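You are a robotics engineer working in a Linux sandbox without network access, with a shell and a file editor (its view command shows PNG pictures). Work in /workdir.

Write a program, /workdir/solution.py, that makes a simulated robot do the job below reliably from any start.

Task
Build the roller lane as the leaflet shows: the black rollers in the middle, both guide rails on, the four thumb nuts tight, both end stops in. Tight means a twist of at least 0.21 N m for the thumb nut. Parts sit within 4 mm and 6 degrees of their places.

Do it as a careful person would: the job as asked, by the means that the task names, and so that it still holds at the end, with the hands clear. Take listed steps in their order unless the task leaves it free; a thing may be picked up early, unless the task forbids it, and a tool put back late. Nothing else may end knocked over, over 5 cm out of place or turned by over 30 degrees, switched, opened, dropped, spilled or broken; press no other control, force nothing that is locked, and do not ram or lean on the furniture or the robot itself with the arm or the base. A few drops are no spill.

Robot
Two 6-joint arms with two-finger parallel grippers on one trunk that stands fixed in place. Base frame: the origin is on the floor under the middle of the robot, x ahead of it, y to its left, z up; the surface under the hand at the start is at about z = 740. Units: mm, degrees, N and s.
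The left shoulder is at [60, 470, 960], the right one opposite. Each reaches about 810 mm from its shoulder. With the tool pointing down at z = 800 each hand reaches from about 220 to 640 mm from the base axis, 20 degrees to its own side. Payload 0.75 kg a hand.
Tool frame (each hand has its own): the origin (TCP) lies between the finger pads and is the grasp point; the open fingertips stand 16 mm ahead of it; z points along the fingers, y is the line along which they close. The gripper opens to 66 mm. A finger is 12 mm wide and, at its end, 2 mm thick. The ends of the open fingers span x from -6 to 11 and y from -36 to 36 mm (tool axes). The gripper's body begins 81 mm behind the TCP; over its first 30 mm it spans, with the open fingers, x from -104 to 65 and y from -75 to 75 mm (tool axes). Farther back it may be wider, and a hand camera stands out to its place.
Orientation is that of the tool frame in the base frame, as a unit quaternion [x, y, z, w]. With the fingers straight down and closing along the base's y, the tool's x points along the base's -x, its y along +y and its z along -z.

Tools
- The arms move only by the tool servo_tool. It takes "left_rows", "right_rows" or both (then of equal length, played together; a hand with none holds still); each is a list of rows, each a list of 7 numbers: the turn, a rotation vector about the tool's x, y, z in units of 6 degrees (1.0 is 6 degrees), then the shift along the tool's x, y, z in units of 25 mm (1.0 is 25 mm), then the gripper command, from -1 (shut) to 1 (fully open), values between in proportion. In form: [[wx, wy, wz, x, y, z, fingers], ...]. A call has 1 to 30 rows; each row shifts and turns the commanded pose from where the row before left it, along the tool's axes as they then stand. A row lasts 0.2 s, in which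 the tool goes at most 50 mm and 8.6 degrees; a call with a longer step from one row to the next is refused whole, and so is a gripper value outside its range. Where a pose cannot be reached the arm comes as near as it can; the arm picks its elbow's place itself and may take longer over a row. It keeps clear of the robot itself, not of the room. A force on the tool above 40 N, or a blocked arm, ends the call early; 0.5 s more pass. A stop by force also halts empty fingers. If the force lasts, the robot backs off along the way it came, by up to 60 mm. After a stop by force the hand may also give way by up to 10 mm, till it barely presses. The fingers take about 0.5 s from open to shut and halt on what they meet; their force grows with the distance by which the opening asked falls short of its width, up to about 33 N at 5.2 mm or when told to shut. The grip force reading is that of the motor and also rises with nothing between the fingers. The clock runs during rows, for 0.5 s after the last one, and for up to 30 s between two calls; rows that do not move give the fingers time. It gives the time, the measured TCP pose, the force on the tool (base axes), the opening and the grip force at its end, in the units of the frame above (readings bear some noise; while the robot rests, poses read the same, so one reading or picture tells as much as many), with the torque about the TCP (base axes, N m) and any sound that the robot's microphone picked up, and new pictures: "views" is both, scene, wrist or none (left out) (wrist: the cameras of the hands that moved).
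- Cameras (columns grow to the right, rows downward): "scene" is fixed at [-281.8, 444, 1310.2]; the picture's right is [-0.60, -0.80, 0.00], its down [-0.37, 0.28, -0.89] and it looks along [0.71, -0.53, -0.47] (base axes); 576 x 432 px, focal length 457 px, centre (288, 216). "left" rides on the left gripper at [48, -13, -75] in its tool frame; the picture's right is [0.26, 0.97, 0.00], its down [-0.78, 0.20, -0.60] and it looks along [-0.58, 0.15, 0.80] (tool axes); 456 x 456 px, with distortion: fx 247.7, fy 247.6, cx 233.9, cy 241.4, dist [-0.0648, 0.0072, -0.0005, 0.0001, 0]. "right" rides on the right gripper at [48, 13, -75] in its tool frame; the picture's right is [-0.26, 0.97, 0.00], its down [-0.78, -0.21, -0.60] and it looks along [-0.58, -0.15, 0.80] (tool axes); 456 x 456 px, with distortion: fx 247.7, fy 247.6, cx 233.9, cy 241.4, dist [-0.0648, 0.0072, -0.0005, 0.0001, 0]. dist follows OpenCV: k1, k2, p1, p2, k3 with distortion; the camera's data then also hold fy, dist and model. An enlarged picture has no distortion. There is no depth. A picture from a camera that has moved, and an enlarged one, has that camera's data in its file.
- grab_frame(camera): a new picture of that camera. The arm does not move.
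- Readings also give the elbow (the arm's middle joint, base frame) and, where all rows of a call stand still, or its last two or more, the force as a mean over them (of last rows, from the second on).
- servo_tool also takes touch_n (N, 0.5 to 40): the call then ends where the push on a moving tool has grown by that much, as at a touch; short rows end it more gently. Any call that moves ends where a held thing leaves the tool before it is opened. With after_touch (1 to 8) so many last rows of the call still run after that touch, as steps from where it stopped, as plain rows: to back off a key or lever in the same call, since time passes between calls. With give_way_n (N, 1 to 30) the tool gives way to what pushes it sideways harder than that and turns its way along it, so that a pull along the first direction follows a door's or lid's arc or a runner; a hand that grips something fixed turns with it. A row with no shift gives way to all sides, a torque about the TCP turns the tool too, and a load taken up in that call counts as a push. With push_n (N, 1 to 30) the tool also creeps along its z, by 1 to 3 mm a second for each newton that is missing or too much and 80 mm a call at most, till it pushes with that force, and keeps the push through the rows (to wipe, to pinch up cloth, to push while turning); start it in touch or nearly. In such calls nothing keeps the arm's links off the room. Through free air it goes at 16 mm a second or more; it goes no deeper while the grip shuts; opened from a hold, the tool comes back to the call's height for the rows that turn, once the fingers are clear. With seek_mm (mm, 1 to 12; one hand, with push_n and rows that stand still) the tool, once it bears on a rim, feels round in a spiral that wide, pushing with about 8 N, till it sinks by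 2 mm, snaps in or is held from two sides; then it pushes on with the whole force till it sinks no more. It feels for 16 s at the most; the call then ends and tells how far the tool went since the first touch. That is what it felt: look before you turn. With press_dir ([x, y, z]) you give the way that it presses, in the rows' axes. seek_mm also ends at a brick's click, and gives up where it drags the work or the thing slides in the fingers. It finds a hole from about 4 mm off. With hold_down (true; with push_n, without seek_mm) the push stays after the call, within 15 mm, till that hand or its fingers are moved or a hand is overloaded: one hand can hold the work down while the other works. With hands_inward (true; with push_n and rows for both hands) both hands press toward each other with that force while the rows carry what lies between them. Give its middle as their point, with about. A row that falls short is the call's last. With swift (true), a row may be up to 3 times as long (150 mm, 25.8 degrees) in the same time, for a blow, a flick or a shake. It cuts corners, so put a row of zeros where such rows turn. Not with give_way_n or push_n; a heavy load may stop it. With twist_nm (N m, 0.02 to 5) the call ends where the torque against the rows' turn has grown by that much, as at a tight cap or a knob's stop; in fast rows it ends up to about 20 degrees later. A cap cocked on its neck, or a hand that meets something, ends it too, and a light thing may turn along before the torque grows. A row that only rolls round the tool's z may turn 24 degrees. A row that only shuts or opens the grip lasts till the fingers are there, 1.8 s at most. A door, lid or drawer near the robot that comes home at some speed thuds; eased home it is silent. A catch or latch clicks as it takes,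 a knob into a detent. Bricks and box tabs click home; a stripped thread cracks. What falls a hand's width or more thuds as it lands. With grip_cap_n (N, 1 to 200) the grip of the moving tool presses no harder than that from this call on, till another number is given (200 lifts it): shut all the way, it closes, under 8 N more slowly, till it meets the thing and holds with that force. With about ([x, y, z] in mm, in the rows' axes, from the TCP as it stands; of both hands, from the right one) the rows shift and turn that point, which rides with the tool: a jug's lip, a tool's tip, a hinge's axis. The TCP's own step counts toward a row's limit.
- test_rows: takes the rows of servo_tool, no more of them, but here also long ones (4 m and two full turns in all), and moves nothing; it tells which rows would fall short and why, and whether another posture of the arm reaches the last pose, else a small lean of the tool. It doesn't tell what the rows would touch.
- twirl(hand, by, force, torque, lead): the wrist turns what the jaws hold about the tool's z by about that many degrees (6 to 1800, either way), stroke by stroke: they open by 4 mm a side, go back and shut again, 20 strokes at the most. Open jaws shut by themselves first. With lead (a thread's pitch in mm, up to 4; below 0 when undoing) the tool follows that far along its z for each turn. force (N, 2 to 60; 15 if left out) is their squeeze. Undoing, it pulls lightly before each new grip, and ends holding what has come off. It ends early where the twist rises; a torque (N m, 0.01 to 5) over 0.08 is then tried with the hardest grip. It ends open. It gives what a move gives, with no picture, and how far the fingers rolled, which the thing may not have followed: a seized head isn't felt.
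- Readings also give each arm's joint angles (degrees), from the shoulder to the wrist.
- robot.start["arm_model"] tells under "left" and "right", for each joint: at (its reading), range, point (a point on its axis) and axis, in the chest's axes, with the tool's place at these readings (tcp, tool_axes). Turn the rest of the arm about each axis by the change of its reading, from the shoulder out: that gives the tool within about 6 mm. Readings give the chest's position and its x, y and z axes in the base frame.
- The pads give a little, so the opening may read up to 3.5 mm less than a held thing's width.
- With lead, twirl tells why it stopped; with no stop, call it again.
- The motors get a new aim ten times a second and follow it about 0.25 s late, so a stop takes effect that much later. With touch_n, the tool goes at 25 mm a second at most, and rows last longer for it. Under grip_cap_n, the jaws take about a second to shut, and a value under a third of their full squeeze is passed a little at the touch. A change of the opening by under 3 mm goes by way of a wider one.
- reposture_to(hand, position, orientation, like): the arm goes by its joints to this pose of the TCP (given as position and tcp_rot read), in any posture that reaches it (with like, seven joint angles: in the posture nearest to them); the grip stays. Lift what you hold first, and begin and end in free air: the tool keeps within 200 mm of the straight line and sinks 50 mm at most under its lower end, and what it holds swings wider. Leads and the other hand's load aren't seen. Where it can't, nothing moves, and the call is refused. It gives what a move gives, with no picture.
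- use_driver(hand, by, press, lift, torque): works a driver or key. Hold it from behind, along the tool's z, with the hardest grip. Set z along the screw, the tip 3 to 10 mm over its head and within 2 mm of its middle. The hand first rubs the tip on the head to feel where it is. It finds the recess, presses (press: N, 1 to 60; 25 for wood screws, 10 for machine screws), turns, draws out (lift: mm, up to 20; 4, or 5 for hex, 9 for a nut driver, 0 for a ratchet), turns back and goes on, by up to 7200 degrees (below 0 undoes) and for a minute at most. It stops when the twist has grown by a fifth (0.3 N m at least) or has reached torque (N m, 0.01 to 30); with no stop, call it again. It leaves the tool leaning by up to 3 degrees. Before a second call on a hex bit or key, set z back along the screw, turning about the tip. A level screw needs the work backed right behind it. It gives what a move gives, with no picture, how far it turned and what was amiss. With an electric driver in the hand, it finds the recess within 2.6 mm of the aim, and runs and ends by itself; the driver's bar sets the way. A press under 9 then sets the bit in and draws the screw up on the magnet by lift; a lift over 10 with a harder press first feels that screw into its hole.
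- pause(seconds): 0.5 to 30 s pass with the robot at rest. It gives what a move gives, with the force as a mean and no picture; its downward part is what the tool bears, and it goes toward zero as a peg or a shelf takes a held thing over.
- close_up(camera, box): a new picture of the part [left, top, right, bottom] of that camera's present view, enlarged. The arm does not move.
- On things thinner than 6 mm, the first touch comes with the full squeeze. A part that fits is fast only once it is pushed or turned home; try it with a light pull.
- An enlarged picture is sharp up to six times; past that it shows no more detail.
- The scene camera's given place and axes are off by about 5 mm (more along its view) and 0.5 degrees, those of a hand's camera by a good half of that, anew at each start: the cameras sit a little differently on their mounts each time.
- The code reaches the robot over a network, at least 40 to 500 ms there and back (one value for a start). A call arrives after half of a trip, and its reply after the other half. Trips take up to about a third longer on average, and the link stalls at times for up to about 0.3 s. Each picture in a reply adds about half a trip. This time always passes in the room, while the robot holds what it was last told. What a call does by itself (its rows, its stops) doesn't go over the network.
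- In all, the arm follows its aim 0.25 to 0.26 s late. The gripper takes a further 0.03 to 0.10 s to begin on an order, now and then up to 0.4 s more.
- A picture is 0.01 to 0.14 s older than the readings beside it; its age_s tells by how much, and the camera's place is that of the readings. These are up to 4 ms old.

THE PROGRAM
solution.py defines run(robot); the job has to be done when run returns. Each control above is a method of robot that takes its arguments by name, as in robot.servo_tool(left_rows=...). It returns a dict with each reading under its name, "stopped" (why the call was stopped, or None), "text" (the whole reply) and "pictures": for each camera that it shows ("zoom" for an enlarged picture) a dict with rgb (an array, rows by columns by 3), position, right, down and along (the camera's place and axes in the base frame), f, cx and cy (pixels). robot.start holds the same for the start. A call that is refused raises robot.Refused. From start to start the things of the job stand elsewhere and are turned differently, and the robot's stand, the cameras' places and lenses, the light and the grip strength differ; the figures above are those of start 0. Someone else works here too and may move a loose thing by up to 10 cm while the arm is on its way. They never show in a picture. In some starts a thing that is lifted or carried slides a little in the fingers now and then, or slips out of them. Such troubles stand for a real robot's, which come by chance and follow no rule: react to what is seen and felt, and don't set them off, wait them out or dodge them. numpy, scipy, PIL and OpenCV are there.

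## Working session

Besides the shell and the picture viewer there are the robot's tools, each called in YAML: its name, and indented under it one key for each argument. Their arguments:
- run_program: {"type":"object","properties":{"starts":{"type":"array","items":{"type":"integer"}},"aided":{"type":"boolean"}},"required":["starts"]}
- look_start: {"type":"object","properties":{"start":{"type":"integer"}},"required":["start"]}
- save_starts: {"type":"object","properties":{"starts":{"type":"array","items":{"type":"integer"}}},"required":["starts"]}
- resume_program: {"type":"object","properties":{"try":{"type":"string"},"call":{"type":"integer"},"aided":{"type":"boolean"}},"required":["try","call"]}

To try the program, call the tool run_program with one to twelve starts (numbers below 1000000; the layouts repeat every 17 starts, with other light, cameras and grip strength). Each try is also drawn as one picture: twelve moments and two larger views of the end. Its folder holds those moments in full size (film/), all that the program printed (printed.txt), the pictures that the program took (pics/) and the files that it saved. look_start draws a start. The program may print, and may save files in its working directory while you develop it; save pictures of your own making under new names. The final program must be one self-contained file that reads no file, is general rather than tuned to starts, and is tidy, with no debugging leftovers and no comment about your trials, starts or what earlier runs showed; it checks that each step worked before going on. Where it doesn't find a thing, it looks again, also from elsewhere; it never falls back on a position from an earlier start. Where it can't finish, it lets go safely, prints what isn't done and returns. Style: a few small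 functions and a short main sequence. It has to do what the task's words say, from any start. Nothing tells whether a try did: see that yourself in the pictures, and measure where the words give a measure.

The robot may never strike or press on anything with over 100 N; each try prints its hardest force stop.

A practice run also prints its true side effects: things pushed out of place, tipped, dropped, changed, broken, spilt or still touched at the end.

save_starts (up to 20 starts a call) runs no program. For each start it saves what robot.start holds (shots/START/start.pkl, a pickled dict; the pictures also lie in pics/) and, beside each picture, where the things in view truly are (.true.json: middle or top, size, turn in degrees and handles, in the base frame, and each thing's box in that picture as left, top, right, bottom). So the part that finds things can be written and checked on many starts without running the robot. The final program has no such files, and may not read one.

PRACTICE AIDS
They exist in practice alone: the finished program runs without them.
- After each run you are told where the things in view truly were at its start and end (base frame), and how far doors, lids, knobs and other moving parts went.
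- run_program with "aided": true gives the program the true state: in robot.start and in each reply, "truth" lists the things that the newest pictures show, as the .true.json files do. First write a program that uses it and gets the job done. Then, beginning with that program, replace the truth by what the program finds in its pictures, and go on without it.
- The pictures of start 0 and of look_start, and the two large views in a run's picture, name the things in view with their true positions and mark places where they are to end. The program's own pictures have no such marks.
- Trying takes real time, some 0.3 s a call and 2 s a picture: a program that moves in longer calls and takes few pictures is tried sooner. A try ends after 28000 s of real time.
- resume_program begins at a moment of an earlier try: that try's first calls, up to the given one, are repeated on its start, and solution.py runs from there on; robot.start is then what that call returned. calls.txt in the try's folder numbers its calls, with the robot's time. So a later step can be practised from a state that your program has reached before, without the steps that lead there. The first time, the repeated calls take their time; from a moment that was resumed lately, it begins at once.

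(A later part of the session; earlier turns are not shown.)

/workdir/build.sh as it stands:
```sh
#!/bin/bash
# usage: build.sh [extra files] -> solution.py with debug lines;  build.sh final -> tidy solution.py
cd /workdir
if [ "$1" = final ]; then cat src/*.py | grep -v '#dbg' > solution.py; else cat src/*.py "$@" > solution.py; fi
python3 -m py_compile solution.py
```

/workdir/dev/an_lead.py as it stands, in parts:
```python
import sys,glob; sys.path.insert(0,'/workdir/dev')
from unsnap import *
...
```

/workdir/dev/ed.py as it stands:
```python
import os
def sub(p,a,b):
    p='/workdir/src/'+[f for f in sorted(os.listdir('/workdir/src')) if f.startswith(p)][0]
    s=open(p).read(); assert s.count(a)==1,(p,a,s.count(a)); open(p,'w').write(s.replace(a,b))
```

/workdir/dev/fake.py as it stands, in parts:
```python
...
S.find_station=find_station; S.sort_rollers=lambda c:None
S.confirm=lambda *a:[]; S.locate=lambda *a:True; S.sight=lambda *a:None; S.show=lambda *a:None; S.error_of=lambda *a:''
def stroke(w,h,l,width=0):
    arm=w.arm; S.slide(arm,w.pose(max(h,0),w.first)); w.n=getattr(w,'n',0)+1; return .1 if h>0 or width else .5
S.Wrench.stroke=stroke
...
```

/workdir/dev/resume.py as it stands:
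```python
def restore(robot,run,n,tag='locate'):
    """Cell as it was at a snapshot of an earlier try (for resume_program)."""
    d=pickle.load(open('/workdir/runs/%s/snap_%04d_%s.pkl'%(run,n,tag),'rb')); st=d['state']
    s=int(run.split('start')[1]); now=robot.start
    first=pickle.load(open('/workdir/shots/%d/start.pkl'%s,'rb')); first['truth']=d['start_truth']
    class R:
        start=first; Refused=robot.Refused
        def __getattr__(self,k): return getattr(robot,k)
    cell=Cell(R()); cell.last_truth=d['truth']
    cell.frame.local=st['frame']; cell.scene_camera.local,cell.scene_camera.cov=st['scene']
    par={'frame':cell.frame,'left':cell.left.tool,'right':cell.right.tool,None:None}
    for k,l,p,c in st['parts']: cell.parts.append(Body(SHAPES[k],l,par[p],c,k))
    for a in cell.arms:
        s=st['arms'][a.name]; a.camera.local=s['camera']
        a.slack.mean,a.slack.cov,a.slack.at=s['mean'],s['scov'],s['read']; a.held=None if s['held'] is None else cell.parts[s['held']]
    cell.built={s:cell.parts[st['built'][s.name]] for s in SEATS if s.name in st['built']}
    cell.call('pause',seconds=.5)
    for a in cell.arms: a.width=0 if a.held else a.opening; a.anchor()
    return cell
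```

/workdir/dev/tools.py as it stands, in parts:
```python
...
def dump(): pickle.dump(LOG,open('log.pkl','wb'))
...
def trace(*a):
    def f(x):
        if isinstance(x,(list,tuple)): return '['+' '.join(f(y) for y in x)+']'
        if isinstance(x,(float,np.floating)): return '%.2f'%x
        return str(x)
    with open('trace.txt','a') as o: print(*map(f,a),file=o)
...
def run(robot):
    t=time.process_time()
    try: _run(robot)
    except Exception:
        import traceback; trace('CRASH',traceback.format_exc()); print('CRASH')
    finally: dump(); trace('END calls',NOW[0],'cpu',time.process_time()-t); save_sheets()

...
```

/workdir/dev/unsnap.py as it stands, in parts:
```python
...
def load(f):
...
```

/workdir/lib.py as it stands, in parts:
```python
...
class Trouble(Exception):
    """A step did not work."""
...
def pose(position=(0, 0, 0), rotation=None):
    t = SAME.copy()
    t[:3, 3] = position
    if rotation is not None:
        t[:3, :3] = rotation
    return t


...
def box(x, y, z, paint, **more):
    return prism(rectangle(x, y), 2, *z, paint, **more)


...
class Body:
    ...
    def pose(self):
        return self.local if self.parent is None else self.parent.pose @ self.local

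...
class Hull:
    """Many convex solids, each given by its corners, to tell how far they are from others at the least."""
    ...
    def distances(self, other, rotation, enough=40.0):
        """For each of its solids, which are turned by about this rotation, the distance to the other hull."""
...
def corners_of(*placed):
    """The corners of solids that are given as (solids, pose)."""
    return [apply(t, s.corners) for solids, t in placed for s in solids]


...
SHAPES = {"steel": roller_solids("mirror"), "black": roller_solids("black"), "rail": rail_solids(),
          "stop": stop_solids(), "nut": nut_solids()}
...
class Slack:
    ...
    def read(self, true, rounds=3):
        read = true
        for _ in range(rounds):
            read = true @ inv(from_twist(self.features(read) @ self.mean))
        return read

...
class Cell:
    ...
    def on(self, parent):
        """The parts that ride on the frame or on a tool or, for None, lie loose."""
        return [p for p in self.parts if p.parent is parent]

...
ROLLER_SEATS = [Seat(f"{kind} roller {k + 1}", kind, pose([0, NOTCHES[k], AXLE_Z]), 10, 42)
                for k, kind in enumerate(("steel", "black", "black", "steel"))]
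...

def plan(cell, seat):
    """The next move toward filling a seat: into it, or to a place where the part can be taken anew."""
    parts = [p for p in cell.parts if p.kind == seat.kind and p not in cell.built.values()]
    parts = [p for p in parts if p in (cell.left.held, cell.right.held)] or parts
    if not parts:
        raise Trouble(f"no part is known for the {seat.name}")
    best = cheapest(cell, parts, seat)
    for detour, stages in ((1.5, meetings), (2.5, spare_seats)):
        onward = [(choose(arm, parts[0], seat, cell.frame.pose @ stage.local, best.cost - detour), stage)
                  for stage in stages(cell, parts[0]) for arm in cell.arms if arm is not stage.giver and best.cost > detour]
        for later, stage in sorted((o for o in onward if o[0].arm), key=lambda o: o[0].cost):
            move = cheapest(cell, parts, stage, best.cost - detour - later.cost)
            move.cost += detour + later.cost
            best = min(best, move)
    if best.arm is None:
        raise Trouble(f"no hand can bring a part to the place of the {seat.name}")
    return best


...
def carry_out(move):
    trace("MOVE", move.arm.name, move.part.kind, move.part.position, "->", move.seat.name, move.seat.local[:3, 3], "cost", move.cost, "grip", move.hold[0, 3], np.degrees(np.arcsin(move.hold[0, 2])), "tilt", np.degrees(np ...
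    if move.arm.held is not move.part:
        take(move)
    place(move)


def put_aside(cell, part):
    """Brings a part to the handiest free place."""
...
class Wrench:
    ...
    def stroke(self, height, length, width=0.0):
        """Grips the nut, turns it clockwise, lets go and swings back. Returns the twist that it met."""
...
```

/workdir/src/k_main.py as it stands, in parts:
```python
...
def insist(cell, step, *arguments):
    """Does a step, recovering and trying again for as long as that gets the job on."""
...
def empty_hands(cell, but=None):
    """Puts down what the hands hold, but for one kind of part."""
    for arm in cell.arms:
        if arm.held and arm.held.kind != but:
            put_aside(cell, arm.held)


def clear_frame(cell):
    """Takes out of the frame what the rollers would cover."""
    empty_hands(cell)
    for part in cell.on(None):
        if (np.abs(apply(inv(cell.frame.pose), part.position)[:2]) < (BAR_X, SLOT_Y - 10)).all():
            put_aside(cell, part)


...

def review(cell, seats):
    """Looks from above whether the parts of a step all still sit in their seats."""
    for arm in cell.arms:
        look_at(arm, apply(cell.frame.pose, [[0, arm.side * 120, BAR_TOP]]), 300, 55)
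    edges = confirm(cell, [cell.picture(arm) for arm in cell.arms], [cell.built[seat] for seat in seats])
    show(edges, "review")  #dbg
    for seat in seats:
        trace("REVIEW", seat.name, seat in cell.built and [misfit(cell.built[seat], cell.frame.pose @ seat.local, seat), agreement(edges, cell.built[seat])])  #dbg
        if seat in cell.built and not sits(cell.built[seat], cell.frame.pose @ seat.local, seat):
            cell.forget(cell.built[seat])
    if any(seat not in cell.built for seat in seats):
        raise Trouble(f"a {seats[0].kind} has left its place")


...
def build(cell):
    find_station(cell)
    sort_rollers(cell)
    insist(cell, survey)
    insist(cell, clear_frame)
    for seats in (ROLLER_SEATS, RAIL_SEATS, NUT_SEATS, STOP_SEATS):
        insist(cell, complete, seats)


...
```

```bash
cd /workdir; cat > /tmp/e.py <<'E'
import sys; sys.path.insert(0,'/workdir/dev')
from ed import sub
s=open('/workdir/src/k_main.py').read()
a=s.index('def clear_frame'); b=s.index('def review')
s=s[:a]+'''def in_the_way(cell, seat):
    """The loose parts that lie in a seat or, for a roller's seat, anywhere in the frame."""
    inside = [box((-60, 60), (-165, 165), (0, 30), "table")] * (seat in ROLLER_SEATS)
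    room = Hull(corners_of((SHAPES[seat.kind], cell.frame.pose @ seat.local), (inside, cell.frame.pose)))
    return [p for p in cell.on(None) if Hull(corners_of((p.solids, p.pose))).distances(room, p.pose[:3, :3]).min() < 0]


def fill(cell, seat):
    """Brings a part into a seat, in as many moves as that takes."""
    for _ in range(8):
        if seat in cell.built:
            return
        blocking = in_the_way(cell, seat)
        empty_hands(cell, but=None if blocking else seat.kind)
        fitting = [p for p in blocking if p.kind == seat.kind][:1]
        if len(blocking) > len(fitting):
            put_aside(cell, next(p for p in blocking if p not in fitting))
        else:
            carry_out(plan(cell, seat, fitting))
    raise Trouble(f"the {seat.name} does not get to its place")


'''+s[b:]
s=s.replace('    insist(cell, clear_frame)\n','')
open('/workdir/src/k_main.py','w').write(s)
sub('h_','def plan(cell, seat):','def plan(cell, seat, first=()):')
sub('h_','in (cell.left.held, cell.right.held)] or parts','in (cell.left.held, cell.right.held)] or first or parts')
s=open('/workdir/dev/fake.py').read()
s=s.replace("def stroke(w,h,l,width=0):","def stroke(w,h,l,width=0,halting=False):").replace("return .1 if h>0 or width else .5","return [.1 if h>0 or width else .5]").replace("S.show=lambda *a:None;","S.show=lambda *a:None; S.agreement=lambda *a:(1,99);")
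open('/workdir/dev/fake.py','w').write(s)
E
python3 /tmp/e.py; ./build.sh dev/tools.py; cp solution.py lib.py; (time python3 dev/fake.py 13 12 3) 2>&1 | tail -8 & (time python3 dev/fake.py 1 14 2) 2>&1 | tail -8; wait; for s in 1 2 3 12 13 14; do echo == $s; grep -E "^MOVE|TROUBLE|WRENCH|CRASH|Error|END" /tmp/fake/$s/trace.txt | cut -c1-170; done
```

```text
1 The roller lane is built.
14 The roller lane is built.
2 The roller lane is built.

real	2m9.907s
user	2m8.222s
sys	0m0.718s
13 The roller lane is built.
12 The roller lane is built.
3 The roller lane is built.

real	2m31.242s
user	2m29.100s
sys	0m0.671s
== 1
MOVE left steel [506. 285. 771.] -> hand [-159.8   50.1  165. ] cost 2.42 grip -18.86 36.00 tilt 0.00 call 18
MOVE right steel [435.2   0.1 905. ] -> steel roller 1 [   0.  -112.5   54.5] cost 2.06 grip -16.78 24.00 tilt 0.00 call 30
MOVE left black [584. 285. 771.] -> hand [-159.8   50.1  165. ] cost 3.17 grip -18.86 36.00 tilt 0.00 call 65
MOVE right black [435.2   0.1 905. ] -> black roller 2 [  0.  -37.5  54.5] cost 2.64 grip -16.78 24.00 tilt 8.00 call 78
MOVE left black [662. 285. 771.] -> black roller 3 [ 0.  37.5 54.5] cost 3.40 grip -1.78 24.00 tilt 40.00 call 113
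MOVE left steel [428. 285. 771.] -> steel roller 4 [  0.  112.5  54.5] cost 1.00 grip -1.78 24.00 tilt 24.00 call 149
MOVE right rail [383. -40. 740.] -> far guide rail [90.  0. 60.] cost 11.92 grip -94.51 40.00 tilt 19.00 call 190
MOVE right rail [453. -74. 740.] -> near guide rail [-90.   0.  60.] cost 0.18 grip -0.17 15.00 tilt 0.00 call 227
MOVE right nut [ 454. -281.  740.] -> far right thumb nut [  90. -150.   64.] cost 0.54 grip -4.83 42.00 tilt 0.00 call 273
WRENCH right 70 90 42.00 call 307
MOVE right nut [ 401. -523.  740.] -> near right thumb nut [ -90. -150.   64.] cost 0.00 grip 2.50 0.00 tilt 0.00 call 351
WRENCH right 25 130 0.00 call 381
MOVE right nut [ 373. -269.  740.] -> table [-210.   50.    0.] cost 3.58 grip 2.50 0.00 tilt 0.00 call 415
MOVE left nut [385.   0. 740.] -> far left thumb nut [ 90. 150.  64.] cost 1.08 grip -4.83 42.00 tilt 0.00 call 441
WRENCH left 355 50 48.00 call 472
MOVE right nut [ 384. -428.  740.] -> table [-210.   50.    0.] cost 2.62 grip -0.17 15.00 tilt 0.00 call 535
MOVE left nut [385.   0. 740.] -> near left thumb nut [-90. 150.  64.] cost 0.06 grip -0.17 15.00 tilt 0.00 call 565
WRENCH left 305 130 0.00 call 596
MOVE right stop [ 602. -390.  745.] -> hand [-159.8   50.1   99. ] cost 2.24 grip -33.86 36.00 tilt 0.00 call 630
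MOVE left stop [435.2   0.1 839. ] -> left end stop [  0.  190.   12.5] cost 0.26 grip 35.00 -15.00 tilt 0.00 call 642
MOVE right stop [ 658. -390.  745.] -> right end stop [   0.  -190.    12.5] cost 2.10 grip -0.17 15.00 tilt 0.00 call 692
END calls 750 cpu 44.89
== 2
MOVE left steel [456. 235. 771.] -> hand [-165.   100.2  165. ] cost 2.08 grip -18.86 36.00 tilt 0.00 call 18
MOVE right steel [380.    0.2 905. ] -> steel roller 1 [   0.  -112.5   54.5] cost 1.98 grip -3.86 36.00 tilt 0.00 call 29
MOVE left black [534. 235. 771.] -> hand [-165.   100.2  165. ] cost 2.04 grip -18.86 36.00 tilt 0.00 call 66
MOVE right black [380.    0.2 905. ] -> black roller 2 [  0.  -37.5  54.5] cost 1.88 grip -3.86 36.00 tilt 0.00 call 80
MOVE left black [612. 235. 771.] -> black roller 3 [ 0.  37.5 54.5] cost 2.73 grip -14.63 12.00 tilt 48.00 call 116
MOVE left steel [378. 235. 771.] -> steel roller 4 [  0.  112.5  54.5] cost 0.88 grip 0.37 12.00 tilt 40.00 call 152
MOVE right rail [ 398. -148.  740.] -> far guide rail [90.  0. 60.] cost 2.55 grip -59.51 40.00 tilt 5.00 call 195
MOVE right rail [311. -87. 740.] -> near guide rail [-90.   0.  60.] cost 0.00 grip 2.50 0.00 tilt 0.00 call 231
MOVE right nut [ 318. -468.  740.] -> far right thumb nut [  90. -150.   64.] cost 0.06 grip -0.17 15.00 tilt 0.00 call 277
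WRENCH right 85 130 15.00 call 308
MOVE right nut [ 476. -508.  740.] -> near right thumb nut [ -90. -150.   64.] cost 0.00 grip 2.50 0.00 tilt 0.00 call 343
WRENCH right 25 130 0.00 call 374
MOVE right nut [ 404. -392.  746.] -> table [-165.  150.    0.] cost 3.20 grip -0.17 15.00 tilt 0.00 call 408
MOVE left nut [380.  50. 740.] -> far left thumb nut [ 90. 150.  64.] cost 0.64 grip -5.76 48.00 tilt 0.00 call 435
WRENCH left 0 70 48.00 call 468
MOVE right nut [ 306. -339.  740.] -> near left thumb nut [-90. 150.  64.] cost 0.17 grip -1.96 25.00 tilt 0.00 call 519
WRENCH left 300 130 0.00 call 549
MOVE right stop [ 552. -440.  745.] -> hand [-165.   100.2   99. ] cost 2.12 grip -33.86 36.00 tilt 0.00 call 586
MOVE left stop [380.    0.2 839. ] -> left end stop [  0.  190.   12.5] cost 0.25 grip 35.00 -15.00 tilt 0.00 call 597
MOVE right stop [ 608. -440.  745.] -> right end stop [   0.  -190.    12.5] cost 0.00 grip 2.50 0.00 tilt 0.00 call 646
END calls 705 cpu 37.04
== 3
MOVE left steel [506. 285. 771.] -> hand [-160.   50.  165.] cost 2.42 grip -18.86 36.00 tilt 0.00 call 18
MOVE right steel [435.   0. 905.] -> steel roller 1 [   0.  -112.5   54.5] cost 2.06 grip -16.78 24.00 tilt 0.00 call 30
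MOVE left black [584. 285. 771.] -> hand [-160.   50.  165.] cost 3.18 grip -18.86 36.00 tilt 0.00 call 65
MOVE right black [435.   0. 905.] -> black roller 2 [  0.  -37.5  54.5] cost 2.65 grip -16.78 24.00 tilt 8.00 call 78
MOVE left black [662. 285. 771.] -> black roller 3 [ 0.  37.5 54.5] cost 3.41 grip -1.78 24.00 tilt 40.00 call 113
MOVE left steel [428. 285. 771.] -> steel roller 4 [  0.  112.5  54.5] cost 1.00 grip -1.78 24.00 tilt 24.00 call 149
MOVE right rail [375.  -9. 740.] -> far guide rail [90.  0. 60.] cost 11.85 grip -94.51 40.00 tilt 19.00 call 190
MOVE right rail [438. -40. 740.] -> near guide rail [-90.   0.  60.] cost 0.17 grip 6.49 -25.00 tilt 0.00 call 227
MOVE right nut [ 371. -229.  740.] -> far right thumb nut [  90. -150.   64.] cost 0.54 grip -4.83 42.00 tilt 0.00 call 271
WRENCH right 70 90 42.00 call 302
MOVE right nut [ 387. -487.  740.] -> near right thumb nut [ -90. -150.   64.] cost 0.00 grip 2.50 0.00 tilt 0.00 call 346
WRENCH right 25 130 0.00 call 376
MOVE right nut [ 367. -393.  740.] -> table [-210.   50.    0.] cost 3.59 grip 2.50 0.00 tilt 0.00 call 410
MOVE left nut [385.   0. 740.] -> far left thumb nut [ 90. 150.  64.] cost 1.09 grip -4.83 42.00 tilt 0.00 call 437
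WRENCH left 355 50 48.00 call 468
MOVE right nut [ 427. -429.  741.] -> table [-210.   50.    0.] cost 2.88 grip 2.50 0.00 tilt 0.00 call 531
MOVE left nut [385.   0. 740.] -> near left thumb nut [-90. 150.  64.] cost 0.06 grip -0.17 15.00 tilt 0.00 call 560
WRENCH left 305 130 0.00 call 591
MOVE right stop [ 602. -390.  745.] -> hand [-160.   50.   99.] cost 2.24 grip -33.86 36.00 tilt 0.00 call 625
MOVE left stop [435.  -0. 839.] -> left end stop [  0.  190.   12.5] cost 0.26 grip 35.00 -15.00 tilt 0.00 call 637
MOVE right stop [ 658. -390.  745.] -> right end stop [   0.  -190.    12.5] cost 2.12 grip -0.17 15.00 tilt 0.00 call 687
END calls 745 cpu 44.99
== 12
MOVE right nut [461. -27. 740.] -> table [   0. -205.    0.] cost 1.32 grip -0.17 15.00 tilt 0.00 call 18
MOVE left steel [278. 335. 771.] -> steel roller 1 [   0.  -112.5   54.5] cost 1.29 grip 5.00 -15.00 tilt 40.00 call 47
MOVE left black [434. 335. 771.] -> black roller 2 [  0.  -37.5  54.5] cost 0.50 grip 5.00 -15.00 tilt 16.00 call 83
MOVE left black [512. 335. 771.] -> black roller 3 [ 0.  37.5 54.5] cost 0.09 grip 0.37 12.00 tilt 0.00 call 121
MOVE left steel [356. 335. 771.] -> steel roller 4 [  0.  112.5  54.5] cost 0.00 grip 2.50 0.00 tilt 0.00 call 158
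MOVE right rail [298.  39. 740.] -> far guide rail [90.  0. 60.] cost 0.87 grip -32.83 30.00 tilt 0.00 call 200
MOVE left rail [236.   5. 740.] -> near guide rail [-90.   0.  60.] cost 1.63 grip 2.50 0.00 tilt 0.00 call 236
MOVE right nut [ 281. -201.  740.] -> far right thumb nut [  90. -150.   64.] cost 0.00 grip 2.50 0.00 tilt 0.00 call 284
WRENCH right 175 130 0.00 call 315
MOVE right nut [ 445. -205.  740.] -> near right thumb nut [ -90. -150.   64.] cost 0.00 grip 2.50 0.00 tilt 0.00 call 349
WRENCH right 40 130 0.00 call 380
MOVE right nut [ 346. -435.  740.] -> table [-210.    0.    0.] cost 2.62 grip -0.17 15.00 tilt 0.00 call 414
MOVE left nut [235.   0. 740.] -> far left thumb nut [ 90. 150.  64.] cost 0.06 grip -0.17 15.00 tilt 0.00 call 444
WRENCH left 315 130 0.00 call 479
MOVE right nut [ 398. -210.  740.] -> table [-210.    0.    0.] cost 2.89 grip -0.17 15.00 tilt 0.00 call 513
MOVE left nut [235.   0. 740.] -> near left thumb nut [-90. 150.  64.] cost 0.06 grip -0.17 15.00 tilt 0.00 call 542
WRENCH left 0 130 0.00 call 576
MOVE right stop [ 452. -340.  745.] -> hand [-119.9   -0.1   99. ] cost 1.99 grip -33.86 36.00 tilt 0.00 call 610
MOVE left stop [325.1  -0.1 839. ] -> left end stop [  0.  190.   12.5] cost 0.27 grip 35.00 -15.00 tilt 0.00 call 622
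MOVE right stop [ 508. -340.  745.] -> right end stop [   0.  -190.    12.5] cost 0.00 grip 2.50 0.00 tilt 0.00 call 671
END calls 729 cpu 69.79
== 13
MOVE left nut [594.  69. 740.] -> table [  0. 205.   0.] cost 3.29 grip -1.96 25.00 tilt 0.00 call 18
MOVE left steel [428. 385. 771.] -> hand [-160.  -50.  165.] cost 3.06 grip -18.86 36.00 tilt 0.00 call 47
MOVE right steel [435.   0. 905.] -> steel roller 1 [   0.  -112.5   54.5] cost 2.54 grip -16.78 24.00 tilt 24.00 call 60
MOVE left black [584. 385. 771.] -> black roller 2 [  0.  -37.5  54.5] cost 1.93 grip -14.63 12.00 tilt 48.00 call 96
MOVE left black [662. 385. 771.] -> black roller 3 [ 0.  37.5 54.5] cost 1.70 grip -1.78 24.00 tilt 16.00 call 130
MOVE left steel [506. 385. 771.] -> steel roller 4 [  0.  112.5  54.5] cost 0.33 grip 5.00 -15.00 tilt 0.00 call 167
MOVE left rail [380.  90. 740.] -> far guide rail [90.  0. 60.] cost 12.37 grip -94.51 40.00 tilt 19.00 call 213
MOVE left rail [463. 103. 740.] -> near guide rail [-90.   0.  60.] cost 1.73 grip -0.17 15.00 tilt 0.00 call 250
MOVE right nut [ 448. -164.  740.] -> far right thumb nut [  90. -150.   64.] cost 1.09 grip -4.83 42.00 tilt 0.00 call 296
WRENCH right 55 50 48.00 call 327
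MOVE right nut [ 412. -405.  740.] -> near right thumb nut [ -90. -150.   64.] cost 0.06 grip -0.17 15.00 tilt 0.00 call 390
WRENCH right 185 130 0.00 call 420
MOVE left nut [595. 255. 740.] -> far left thumb nut [ 90. 150.  64.] cost 0.34 grip -3.69 35.00 tilt 0.00 call 456
WRENCH left 20 90 42.00 call 487
MOVE left nut [ 386. -159.  740.] -> near left thumb nut [-90. 150.  64.] cost 1.35 grip -5.76 48.00 tilt 0.00 call 531
WRENCH left 0 130 0.00 call 561
MOVE right stop [ 602. -290.  745.] -> hand [-160.  -50.   99.] cost 2.24 grip -33.86 36.00 tilt 0.00 call 597
MOVE left stop [435.   0. 839.] -> left end stop [  0.  190.   12.5] cost 0.43 grip 35.00 -15.00 tilt 0.00 call 608
MOVE right stop [ 658. -290.  745.] -> right end stop [   0.  -190.    12.5] cost 2.63 grip -32.83 30.00 tilt 0.00 call 656
END calls 715 cpu 33.96
== 14
MOVE left steel [356. 435. 771.] -> steel roller 1 [   0.  -112.5   54.5] cost 0.33 grip 5.00 -15.00 tilt 8.00 call 18
MOVE left black [434. 435. 771.] -> black roller 2 [  0.  -37.5  54.5] cost 0.00 grip 2.50 0.00 tilt 0.00 call 53
MOVE left black [512. 435. 771.] -> black roller 3 [ 0.  37.5 54.5] cost 0.00 grip 2.50 0.00 tilt 0.00 call 90
MOVE left steel [278. 435. 771.] -> steel roller 4 [  0.  112.5  54.5] cost 0.16 grip 2.50 0.00 tilt 0.00 call 125
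MOVE left rail [301. 115. 740.] -> far guide rail [90.  0. 60.] cost 0.10 grip 4.52 -12.00 tilt 0.00 call 167
MOVE left rail [222.  -4. 740.] -> near guide rail [-90.   0.  60.] cost 1.68 grip 2.50 0.00 tilt 0.00 call 205
MOVE right nut [ 331. -221.  746.] -> far right thumb nut [  90. -150.   64.] cost 0.17 grip -1.96 25.00 tilt 0.00 call 250
WRENCH right 105 125 35.00 call 281
MOVE right nut [ 319. -312.  740.] -> near right thumb nut [ -90. -150.   64.] cost 0.01 grip 2.50 0.00 tilt 0.00 call 318
WRENCH right 50 130 0.00 call 347
MOVE left nut [ 297. -102.  740.] -> far left thumb nut [ 90. 150.  64.] cost 0.17 grip -1.96 25.00 tilt 0.00 call 381
WRENCH left 330 130 0.00 call 412
MOVE right nut [ 209. -223.  740.] -> table [-210. -100.    0.] cost 2.87 grip -1.96 25.00 tilt 0.00 call 446
MOVE left nut [235.   0. 740.] -> near left thumb nut [-90. 150.  64.] cost 0.06 grip -0.17 15.00 tilt 0.00 call 475
WRENCH left 0 130 0.00 call 509
MOVE right stop [ 508. -240.  745.] -> hand [-119.9 -100.2   99. ] cost 1.99 grip -33.86 36.00 tilt 0.00 call 543
MOVE left stop [325.1  -0.2 839. ] -> left end stop [  0.  190.   12.5] cost 0.27 grip 35.00 -15.00 tilt 0.00 call 555
MOVE right stop [ 452. -240.  745.] -> right end stop [   0.  -190.    12.5] cost 0.00 grip 2.50 0.00 tilt 0.00 call 604
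END calls 660 cpu 46.13
```

```bash
cd /workdir; python3 - <<'E'
s=open('dev/tools.py').read()
s=s.replace("    t=time.process_time()\n    try: _run","    t=time.process_time(); pickle.dump(robot.start,open('start.pkl','wb'))\n    try: _run")
s=s.replace("trace('END calls',NOW[0],'cpu',time.process_time()-t)","trace('END calls',NOW[0],'cpu',time.process_time()-t,'MB',__import__('resource').getrusage(0).ru_maxrss//1024)")
open('dev/tools.py','w').write(s)
s=open('dev/resume.py').read()
s=s.replace("first=pickle.load(open('/workdir/shots/%d/start.pkl'%s,'rb'))","first=pickle.load(open('/workdir/runs/%s/start.pkl'%run,'rb'))")
open('dev/resume.py','w').write(s)
E
./build.sh dev/tools.py; df -h /workdir | tail -1; du -sh runs; free -m
```

```text
/dev/vda        252G  2.6G   79G   4% /
1.2G	runs
               total        used        free      shared  buff/cache   available
Mem:            3987         345        3574          13         290        3642
Swap:              0           0           0
```

run_program:
  starts: [102,103,104,105,107,109,110,112,114,115,116,117]
  aided: true

```text
start 102: the program ran to its end; ended at 1451 s after 742 calls; force stops 0; side effects: none; picture: runs/025_start102/film.png
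truly, at the start (base frame, mm): short steel roller middle [328.0, 285.0, 771.0], turned 180.0 degrees; short rubber roller middle [484.0, 285.0, 771.0], turned 180.0 degrees; short rubber roller middle [562.0, 285.0, 771.0], turned 180.0 degrees; short steel roller middle [406.0, 285.0, 771.0], turned 180.0 degrees; guide rail middle [264.0, -154.0, 758.0], turned -90.0 degrees; guide rail middle [347.0, -10.0, 758.0], turned -93.0 degrees; end stop middle [502.0, -390.0, 786.0], turned 0.0 degrees; end stop middle [558.0, -390.0, 786.0], turned 0.0 degrees; thumb nut middle [350.0, -248.0, 749.0], turned 61.0 degrees; thumb nut middle [345.0, -313.0, 755.0], turned -93.0 degrees; thumb nut middle [347.0, -362.0, 755.0], turned -176.0 degrees; thumb nut middle [289.0, -458.0, 749.0], turned -155.0 degrees
truly, at the end (base frame, mm): short steel roller middle [496.0, 63.0, 794.0], turned -90.0 degrees; short rubber roller middle [493.0, -88.0, 794.0], turned -90.0 degrees; short rubber roller middle [494.0, -12.0, 794.0], turned -90.0 degrees; short steel roller middle [495.0, -162.0, 794.0], turned -90.0 degrees; guide rail middle [406.0, -49.0, 818.0], turned -90.0 degrees; guide rail middle [585.0, -50.0, 818.0], turned -90.0 degrees; end stop middle [502.0, -390.0, 786.0], turned 0.0 degrees; end stop middle [558.0, -390.0, 786.0], turned 0.0 degrees; thumb nut middle [350.0, -248.0, 749.0], turned 61.0 degrees; thumb nut middle [405.0, -200.0, 813.0], turned -114.0 degrees; thumb nut middle [585.0, -200.0, 813.0], turned -116.0 degrees; thumb nut middle [585.0, 100.0, 813.0], turned -150.0 degrees
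Stopped: no hand can bring a part to the place of the near left thumb nut
Not done: near left thumb nut, left end stop, right end stop

start 103: the program ran to its end; ended at 2269 s after 1150 calls; force stops 0; side effects: none; picture: runs/025_start103/film.png
truly, at the start (base frame, mm): short steel roller middle [428.0, 285.0, 771.0], turned 180.0 degrees; short rubber roller middle [584.0, 285.0, 771.0], turned 180.0 degrees; short rubber roller middle [662.0, 285.0, 771.0], turned 180.0 degrees; short steel roller middle [506.0, 285.0, 771.0], turned 180.0 degrees; guide rail middle [383.0, -40.0, 758.0], turned -93.0 degrees; guide rail middle [453.0, -74.0, 758.0], turned -87.0 degrees; end stop middle [602.0, -390.0, 786.0], turned 0.0 degrees; end stop middle [658.0, -390.0, 786.0], turned 0.0 degrees; thumb nut middle [384.0, -428.0, 749.0], turned 161.0 degrees; thumb nut middle [401.0, -523.0, 749.0], turned -93.0 degrees; thumb nut middle [373.0, -269.0, 749.0], turned -75.0 degrees; thumb nut middle [454.0, -281.0, 749.0], turned -3.0 degrees
truly, at the end (base frame, mm): short steel roller middle [595.0, 63.0, 794.0], turned -90.0 degrees; short rubber roller middle [593.0, -88.0, 794.0], turned 90.0 degrees; short rubber roller middle [593.0, -13.0, 794.0], turned -90.0 degrees; short steel roller middle [593.0, -162.0, 794.0], turned 90.0 degrees; guide rail middle [685.0, -50.0, 818.0], turned -90.0 degrees; guide rail middle [505.0, -50.0, 818.0], turned -90.0 degrees; end stop middle [596.0, 139.0, 794.0], turned 90.0 degrees; end stop middle [595.0, -240.0, 794.0], turned -90.0 degrees; thumb nut middle [685.0, 100.0, 813.0], turned -105.0 degrees; thumb nut middle [505.0, -200.0, 813.0], turned -122.0 degrees; thumb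 nut middle [685.0, -200.0, 813.0], turned 134.0 degrees; thumb nut middle [505.0, 100.0, 813.0], turned -114.0 degrees
The roller lane is built.

start 104: the program ran to its end; ended at 2032 s after 1008 calls; force stops 0; side effects: none; picture: runs/025_start104/film.png
truly, at the start (base frame, mm): short steel roller middle [378.0, 235.0, 771.0], turned 180.0 degrees; short rubber roller middle [534.0, 235.0, 771.0], turned 180.0 degrees; short rubber roller middle [612.0, 235.0, 771.0], turned 180.0 degrees; short steel roller middle [456.0, 235.0, 771.0], turned 180.0 degrees; guide rail middle [311.0, -87.0, 758.0], turned -91.0 degrees; guide rail middle [398.0, -148.0, 758.0], turned -89.0 degrees; end stop middle [552.0, -440.0, 786.0], turned 0.0 degrees; end stop middle [608.0, -440.0, 786.0], turned 0.0 degrees; thumb nut middle [318.0, -468.0, 749.0], turned 94.0 degrees; thumb nut middle [404.0, -392.0, 755.0], turned -155.0 degrees; thumb nut middle [476.0, -508.0, 749.0], turned -67.0 degrees; thumb nut middle [306.0, -339.0, 749.0], turned 67.0 degrees
truly, at the end (base frame, mm): short steel roller middle [546.0, 12.0, 794.0], turned -90.0 degrees; short rubber roller middle [545.0, -138.0, 794.0], turned -90.0 degrees; short rubber roller middle [544.0, -63.0, 794.0], turned -90.0 degrees; short steel roller middle [544.0, -212.0, 794.0], turned -90.0 degrees; guide rail middle [455.0, -99.0, 818.0], turned -90.0 degrees; guide rail middle [634.0, -99.0, 818.0], turned -90.0 degrees; end stop middle [547.0, 90.0, 794.0], turned 90.0 degrees; end stop middle [545.0, -290.0, 794.0], turned -90.0 degrees; thumb nut middle [635.0, -250.0, 813.0], turned -40.0 degrees; thumb nut middle [635.0, 50.0, 813.0], turned -78.0 degrees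; thumb nut middle [455.0, 50.0, 813.0], turned -147.0 degrees; thumb nut middle [455.0, -250.0, 813.0], turned 13.0 degrees
The roller lane is built.

start 105: the program ran to its end; ended at 1953 s after 1062 calls; force stops 0; side effects: none; picture: runs/025_start105/film.png
truly, at the start (base frame, mm): short steel roller middle [428.0, 285.0, 771.0], turned 180.0 degrees; short rubber roller middle [584.0, 285.0, 771.0], turned 180.0 degrees; short rubber roller middle [662.0, 285.0, 771.0], turned 180.0 degrees; short steel roller middle [506.0, 285.0, 771.0], turned 180.0 degrees; guide rail middle [375.0, -9.0, 758.0], turned -88.0 degrees; guide rail middle [438.0, -40.0, 758.0], turned -90.0 degrees; end stop middle [602.0, -390.0, 786.0], turned 0.0 degrees; end stop middle [658.0, -390.0, 786.0], turned 0.0 degrees; thumb nut middle [427.0, -429.0, 750.0], turned 72.0 degrees; thumb nut middle [387.0, -487.0, 749.0], turned 6.0 degrees; thumb nut middle [367.0, -393.0, 749.0], turned 129.0 degrees; thumb nut middle [371.0, -229.0, 749.0], turned -174.0 degrees
truly, at the end (base frame, mm): short steel roller middle [594.0, 63.0, 794.0], turned -90.0 degrees; short rubber roller middle [595.0, -88.0, 794.0], turned 90.0 degrees; short rubber roller middle [596.0, -13.0, 794.0], turned -90.0 degrees; short steel roller middle [594.0, -163.0, 794.0], turned 90.0 degrees; guide rail middle [684.0, -50.0, 818.0], turned -90.0 degrees; guide rail middle [506.0, -50.0, 818.0], turned -90.0 degrees; end stop middle [597.0, 140.0, 794.0], turned 90.0 degrees; end stop middle [596.0, -240.0, 794.0], turned -90.0 degrees; thumb nut middle [505.0, -200.0, 813.0], turned 30.0 degrees; thumb nut middle [685.0, 100.0, 813.0], turned 1.0 degrees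; thumb nut middle [505.0, 100.0, 813.0], turned -16.0 degrees; thumb nut middle [685.0, -200.0, 813.0], turned 35.0 degrees
The roller lane is built.

start 107: the program ran to its end; ended at 2345 s after 1162 calls; force stops 0; side effects: none; picture: runs/025_start107/film.png
truly, at the start (base frame, mm): short steel roller middle [328.0, 235.0, 771.0], turned 180.0 degrees; short rubber roller middle [484.0, 235.0, 771.0], turned 180.0 degrees; short rubber roller middle [562.0, 235.0, 771.0], turned 180.0 degrees; short steel roller middle [406.0, 235.0, 771.0], turned 180.0 degrees; guide rail middle [281.0, -141.0, 758.0], turned -86.0 degrees; guide rail middle [355.0, -110.0, 758.0], turned -93.0 degrees; end stop middle [502.0, -440.0, 786.0], turned 0.0 degrees; end stop middle [558.0, -440.0, 786.0], turned 0.0 degrees; thumb nut middle [378.0, -323.0, 749.0], turned -118.0 degrees; thumb nut middle [266.0, -349.0, 749.0], turned -108.0 degrees; thumb nut middle [380.0, -422.0, 755.0], turned 160.0 degrees; thumb nut middle [354.0, -515.0, 749.0], turned 23.0 degrees
truly, at the end (base frame, mm): short steel roller middle [494.0, 12.0, 794.0], turned -90.0 degrees; short rubber roller middle [495.0, -137.0, 794.0], turned -90.0 degrees; short rubber roller middle [494.0, -62.0, 794.0], turned -90.0 degrees; short steel roller middle [493.0, -212.0, 794.0], turned -90.0 degrees; guide rail middle [585.0, -100.0, 818.0], turned 90.0 degrees; guide rail middle [405.0, -100.0, 818.0], turned -90.0 degrees; end stop middle [497.0, 89.0, 795.0], turned 90.0 degrees; end stop middle [496.0, -290.0, 794.0], turned -90.0 degrees; thumb nut middle [585.0, 50.0, 813.0], turned 83.0 degrees; thumb nut middle [405.0, 50.0, 813.0], turned 129.0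 degrees; thumb nut middle [585.0, -250.0, 813.0], turned -95.0 degrees; thumb nut middle [405.0, -250.0, 813.0], turned -7.0 degrees
The roller lane is built.

start 109: the program ran to its end; ended at 2031 s after 988 calls; force stops 0; side effects: none; picture: runs/025_start109/film.png
truly, at the start (base frame, mm): short steel roller middle [328.0, 335.0, 771.0], turned -180.0 degrees; short rubber roller middle [484.0, 335.0, 771.0], turned -180.0 degrees; short rubber roller middle [562.0, 335.0, 771.0], turned -180.0 degrees; short steel roller middle [406.0, 335.0, 771.0], turned -180.0 degrees; guide rail middle [282.0, 40.0, 758.0], turned -87.0 degrees; guide rail middle [336.0, -3.0, 758.0], turned -92.0 degrees; end stop middle [502.0, -340.0, 786.0], turned 0.0 degrees; end stop middle [558.0, -340.0, 786.0], turned 0.0 degrees; thumb nut middle [348.0, -497.0, 749.0], turned -81.0 degrees; thumb nut middle [273.0, -188.0, 749.0], turned 113.0 degrees; thumb nut middle [273.0, -367.0, 749.0], turned -3.0 degrees; thumb nut middle [270.0, -285.0, 749.0], turned -51.0 degrees
truly, at the end (base frame, mm): short steel roller middle [494.0, 113.0, 794.0], turned -90.0 degrees; short rubber roller middle [496.0, -37.0, 794.0], turned -90.0 degrees; short rubber roller middle [495.0, 38.0, 794.0], turned -90.0 degrees; short steel roller middle [495.0, -112.0, 794.0], turned -90.0 degrees; guide rail middle [404.0, 1.0, 818.0], turned 90.0 degrees; guide rail middle [584.0, 1.0, 818.0], turned -90.0 degrees; end stop middle [496.0, 190.0, 794.0], turned 90.0 degrees; end stop middle [496.0, -190.0, 794.0], turned -90.0 degrees; thumb nut middle [585.0, 150.0, 813.0], turned -178.0 degrees; thumb nut middle [585.0, -150.0, 813.0], turned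 -55.0 degrees; thumb nut middle [405.0, 150.0, 813.0], turned -94.0 degrees; thumb nut middle [405.0, -150.0, 813.0], turned 130.0 degrees
The roller lane is built.

start 110: the program ran to its end; ended at 1141 s after 637 calls; force stops 0; side effects: none; picture: runs/025_start110/film.png
truly, at the start (base frame, mm): short steel roller middle [378.0, 335.0, 771.0], turned 180.0 degrees; short rubber roller middle [534.0, 335.0, 771.0], turned 180.0 degrees; short rubber roller middle [612.0, 335.0, 771.0], turned 180.0 degrees; short steel roller middle [456.0, 335.0, 771.0], turned 180.0 degrees; guide rail middle [324.0, -85.0, 758.0], turned 95.0 degrees; guide rail middle [387.0, -27.0, 758.0], turned -90.0 degrees; end stop middle [552.0, -340.0, 786.0], turned 0.0 degrees; end stop middle [608.0, -340.0, 786.0], turned 0.0 degrees; thumb nut middle [461.0, -490.0, 749.0], turned 139.0 degrees; thumb nut middle [415.0, -322.0, 755.0], turned 114.0 degrees; thumb nut middle [489.0, -427.0, 749.0], turned 82.0 degrees; thumb nut middle [514.0, -203.0, 749.0], turned 3.0 degrees
truly, at the end (base frame, mm): short steel roller middle [547.0, 113.0, 794.0], turned 90.0 degrees; short rubber roller middle [545.0, -37.0, 794.0], turned -90.0 degrees; short rubber roller middle [545.0, 37.0, 794.0], turned 90.0 degrees; short steel roller middle [545.0, -112.0, 794.0], turned -90.0 degrees; guide rail middle [500.0, -7.0, 830.0], turned 151.0 degrees; guide rail middle [502.0, -488.0, 757.0], turned -21.0 degrees; end stop middle [556.0, -339.0, 786.0], turned 0.0 degrees; end stop middle [608.0, -340.0, 786.0], turned 0.0 degrees; thumb nut middle [459.0, -494.0, 752.0], turned 137.0 degrees; thumb nut middle [409.0, -325.0, 755.0], turned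 92.0 degrees; thumb nut middle [503.0, -422.0, 752.0], turned -30.0 degrees
Stopped: no more of these can be found: rail
Not done: far guide rail, near guide rail, far right thumb nut, near right thumb nut, far left thumb nut, near left thumb nut, left end stop, right end stop

start 112: the program ran to its end; ended at 1935 s after 1098 calls; force stops 0; side effects: none; picture: runs/025_start112/film.png
truly, at the start (base frame, mm): short steel roller middle [378.0, 385.0, 771.0], turned 180.0 degrees; short rubber roller middle [534.0, 385.0, 771.0], turned 180.0 degrees; short rubber roller middle [612.0, 385.0, 771.0], turned 180.0 degrees; short steel roller middle [456.0, 385.0, 771.0], turned 180.0 degrees; guide rail middle [321.0, 41.0, 758.0], turned -88.0 degrees; guide rail middle [394.0, 84.0, 758.0], turned -93.0 degrees; end stop middle [552.0, -290.0, 786.0], turned 0.0 degrees; end stop middle [608.0, -290.0, 786.0], turned 0.0 degrees; thumb nut middle [360.0, -178.0, 749.0], turned 56.0 degrees; thumb nut middle [355.0, -385.0, 749.0], turned -168.0 degrees; thumb nut middle [411.0, -371.0, 749.0], turned -97.0 degrees; thumb nut middle [572.0, 55.0, 749.0], turned 23.0 degrees
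truly, at the end (base frame, mm): short steel roller middle [545.0, -62.0, 794.0], turned -90.0 degrees; short rubber roller middle [547.0, 13.0, 794.0], turned -90.0 degrees; short rubber roller middle [545.0, 87.0, 794.0], turned -90.0 degrees; short steel roller middle [543.0, 163.0, 794.0], turned -90.0 degrees; guide rail middle [636.0, 50.0, 818.0], turned -90.0 degrees; guide rail middle [455.0, 50.0, 818.0], turned 90.0 degrees; end stop middle [545.0, 240.0, 794.0], turned 90.0 degrees; end stop middle [546.0, -140.0, 794.0], turned -90.0 degrees; thumb nut middle [635.0, -100.0, 813.0], turned 65.0 degrees; thumb nut middle [455.0, 200.0, 813.0], turned -48.0 degrees; thumb nut middle [455.0, -100.0, 813.0], turned 174.0 degrees; thumb nut middle [635.0, 200.0, 813.0], turned 48.0 degrees
The roller lane is built.

start 114: the program ran to its end; ended at 689 s after 437 calls; force stops 0; side effects: none; picture: runs/025_start114/film.png
truly, at the start (base frame, mm): short steel roller middle [278.0, 335.0, 771.0], turned -180.0 degrees; short rubber roller middle [434.0, 335.0, 771.0], turned -180.0 degrees; short rubber roller middle [512.0, 335.0, 771.0], turned -180.0 degrees; short steel roller middle [356.0, 335.0, 771.0], turned -180.0 degrees; guide rail middle [236.0, 5.0, 758.0], turned -86.0 degrees; guide rail middle [298.0, 39.0, 758.0], turned -90.0 degrees; end stop middle [452.0, -340.0, 786.0], turned 0.0 degrees; end stop middle [508.0, -340.0, 786.0], turned 0.0 degrees; thumb nut middle [281.0, -201.0, 749.0], turned 89.0 degrees; thumb nut middle [461.0, -27.0, 749.0], turned -153.0 degrees; thumb nut middle [346.0, -435.0, 749.0], turned -132.0 degrees; thumb nut middle [398.0, -210.0, 749.0], turned 89.0 degrees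; leaflet middle [716.0, -118.0, 873.0], turned -99.0 degrees
truly, at the end (base frame, mm): short steel roller middle [445.0, -113.0, 794.0], turned -90.0 degrees; short rubber roller middle [445.0, -38.0, 794.0], turned -90.0 degrees; short rubber roller middle [443.0, 38.0, 794.0], turned -90.0 degrees; short steel roller middle [445.0, 113.0, 794.0], turned -90.0 degrees; guide rail middle [355.0, -1.0, 818.0], turned -90.0 degrees; guide rail middle [534.0, -1.0, 818.0], turned -90.0 degrees; end stop middle [452.0, -340.0, 786.0], turned 0.0 degrees; end stop middle [508.0, -340.0, 786.0], turned 0.0 degrees; thumb nut middle [281.0, -201.0, 749.0], turned 89.0 degrees; thumb nut middle [446.0, -204.0, 749.0], turned 87.0 degrees; thumb nut middle [346.0, -435.0, 749.0], turned -132.0 degrees; thumb nut middle [535.0, -150.0, 821.0], turned 45.0 degrees
Stopped: the right hand was stopped
Not done: far right thumb nut, near right thumb nut, far left thumb nut, near left thumb nut, left end stop, right end stop

start 115: the program ran to its end; ended at 2238 s after 1107 calls; force stops 0; side effects: none; picture: runs/025_start115/film.png
truly, at the start (base frame, mm): short steel roller middle [428.0, 385.0, 771.0], turned 180.0 degrees; short rubber roller middle [584.0, 385.0, 771.0], turned 180.0 degrees; short rubber roller middle [662.0, 385.0, 771.0], turned 180.0 degrees; short steel roller middle [506.0, 385.0, 771.0], turned 180.0 degrees; guide rail middle [380.0, 90.0, 758.0], turned -80.0 degrees; guide rail middle [463.0, 103.0, 758.0], turned 89.0 degrees; end stop middle [602.0, -290.0, 786.0], turned 0.0 degrees; end stop middle [658.0, -290.0, 786.0], turned 0.0 degrees; thumb nut middle [412.0, -405.0, 749.0], turned -35.0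 degrees; thumb nut middle [448.0, -164.0, 749.0], turned -17.0 degrees; thumb nut middle [386.0, -159.0, 749.0], turned 87.0 degrees; thumb nut middle [594.0, 69.0, 749.0], turned 63.0 degrees
truly, at the end (base frame, mm): short steel roller middle [593.0, -62.0, 794.0], turned 90.0 degrees; short rubber roller middle [596.0, 12.0, 794.0], turned -90.0 degrees; short rubber roller middle [596.0, 87.0, 794.0], turned -90.0 degrees; short steel roller middle [595.0, 162.0, 794.0], turned -90.0 degrees; guide rail middle [684.0, 50.0, 818.0], turned -90.0 degrees; guide rail middle [506.0, 49.0, 818.0], turned 90.0 degrees; end stop middle [597.0, 240.0, 794.0], turned 90.0 degrees; end stop middle [596.0, -140.0, 794.0], turned -90.0 degrees; thumb nut middle [505.0, 200.0, 813.0], turned -108.0 degrees; thumb nut middle [685.0, -100.0, 813.0], turned 56.0 degrees; thumb nut middle [505.0, -100.0, 813.0], turned -121.0 degrees; thumb nut middle [685.0, 200.0, 813.0], turned 46.0 degrees
The roller lane is built.

start 116: the program ran to its end; ended at 1940 s after 1005 calls; force stops 1, the hardest at 47 N; side effects: none; picture: runs/025_start116/film.png
truly, at the start (base frame, mm): short steel roller middle [278.0, 435.0, 771.0], turned 180.0 degrees; short rubber roller middle [434.0, 435.0, 771.0], turned 180.0 degrees; short rubber roller middle [512.0, 435.0, 771.0], turned 180.0 degrees; short steel roller middle [356.0, 435.0, 771.0], turned 180.0 degrees; guide rail middle [222.0, -4.0, 758.0], turned -93.0 degrees; guide rail middle [301.0, 115.0, 758.0], turned 94.0 degrees; end stop middle [452.0, -240.0, 786.0], turned 0.0 degrees; end stop middle [508.0, -240.0, 786.0], turned 0.0 degrees; thumb nut middle [331.0, -221.0, 755.0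], turned -85.0 degrees; thumb nut middle [319.0, -312.0, 749.0], turned 33.0 degrees; thumb nut middle [297.0, -102.0, 749.0], turned 50.0 degrees; thumb nut middle [209.0, -223.0, 749.0], turned 37.0 degrees
truly, at the end (base frame, mm): short steel roller middle [445.0, 212.0, 794.0], turned 90.0 degrees; short rubber roller middle [446.0, 62.0, 794.0], turned 90.0 degrees; short rubber roller middle [446.0, 137.0, 794.0], turned 90.0 degrees; short steel roller middle [445.0, -13.0, 794.0], turned -90.0 degrees; guide rail middle [356.0, 101.0, 818.0], turned -90.0 degrees; guide rail middle [536.0, 99.0, 818.0], turned -90.0 degrees; end stop middle [446.0, 290.0, 794.0], turned -90.0 degrees; end stop middle [446.0, -89.0, 794.0], turned 90.0 degrees; thumb nut middle [355.0, -50.0, 813.0], turned 142.0 degrees; thumb nut middle [355.0, 250.0, 813.0], turned -162.0 degrees; thumb nut middle [535.0, -50.0, 813.0], turned 93.0 degrees; thumb nut middle [535.0, 250.0, 813.0], turned -5.0 degrees
The roller lane is built.

start 117: the program ran to its end; ended at 1061 s after 556 calls; force stops 0; side effects: none; picture: runs/025_start117/film.png
truly, at the start (base frame, mm): short steel roller middle [278.0, 335.0, 771.0], turned 180.0 degrees; short rubber roller middle [434.0, 335.0, 771.0], turned 180.0 degrees; short rubber roller middle [512.0, 335.0, 771.0], turned 180.0 degrees; short steel roller middle [356.0, 335.0, 771.0], turned 180.0 degrees; guide rail middle [221.0, 53.0, 758.0], turned 90.0 degrees; guide rail middle [278.0, 9.0, 758.0], turned -92.0 degrees; end stop middle [452.0, -340.0, 786.0], turned 0.0 degrees; end stop middle [508.0, -340.0, 786.0], turned 0.0 degrees; thumb nut middle [305.0, -208.0, 749.0], turned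 -100.0 degrees; thumb nut middle [481.0, -81.0, 749.0], turned 3.0 degrees; thumb nut middle [299.0, -465.0, 749.0], turned 65.0 degrees; thumb nut middle [319.0, -311.0, 755.0], turned -97.0 degrees; leaflet middle [688.0, 118.0, 873.0], turned -86.0 degrees
truly, at the end (base frame, mm): short steel roller middle [446.0, 113.0, 794.0], turned -90.0 degrees; short rubber roller middle [445.0, -38.0, 794.0], turned -90.0 degrees; short rubber roller middle [443.0, 38.0, 794.0], turned -90.0 degrees; short steel roller middle [445.0, -113.0, 794.0], turned -90.0 degrees; guide rail middle [281.0, 51.0, 758.0], turned 90.0 degrees; guide rail middle [536.0, 0.0, 818.0], turned -90.0 degrees; end stop middle [452.0, -340.0, 786.0], turned 0.0 degrees; end stop middle [508.0, -340.0, 786.0], turned 0.0 degrees; thumb nut middle [305.0, -208.0, 749.0], turned -100.0 degrees; thumb nut middle [236.0, -198.0, 749.0], turned 168.0 degrees; thumb nut middle [299.0, -465.0, 749.0], turned 65.0 degrees; thumb nut middle [319.0, -311.0, 755.0], turned -97.0 degrees
Stopped: the rail does not go in
Not done: near guide rail, far right thumb nut, near right thumb nut, far left thumb nut, near left thumb nut, left end stop, right end stop
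```

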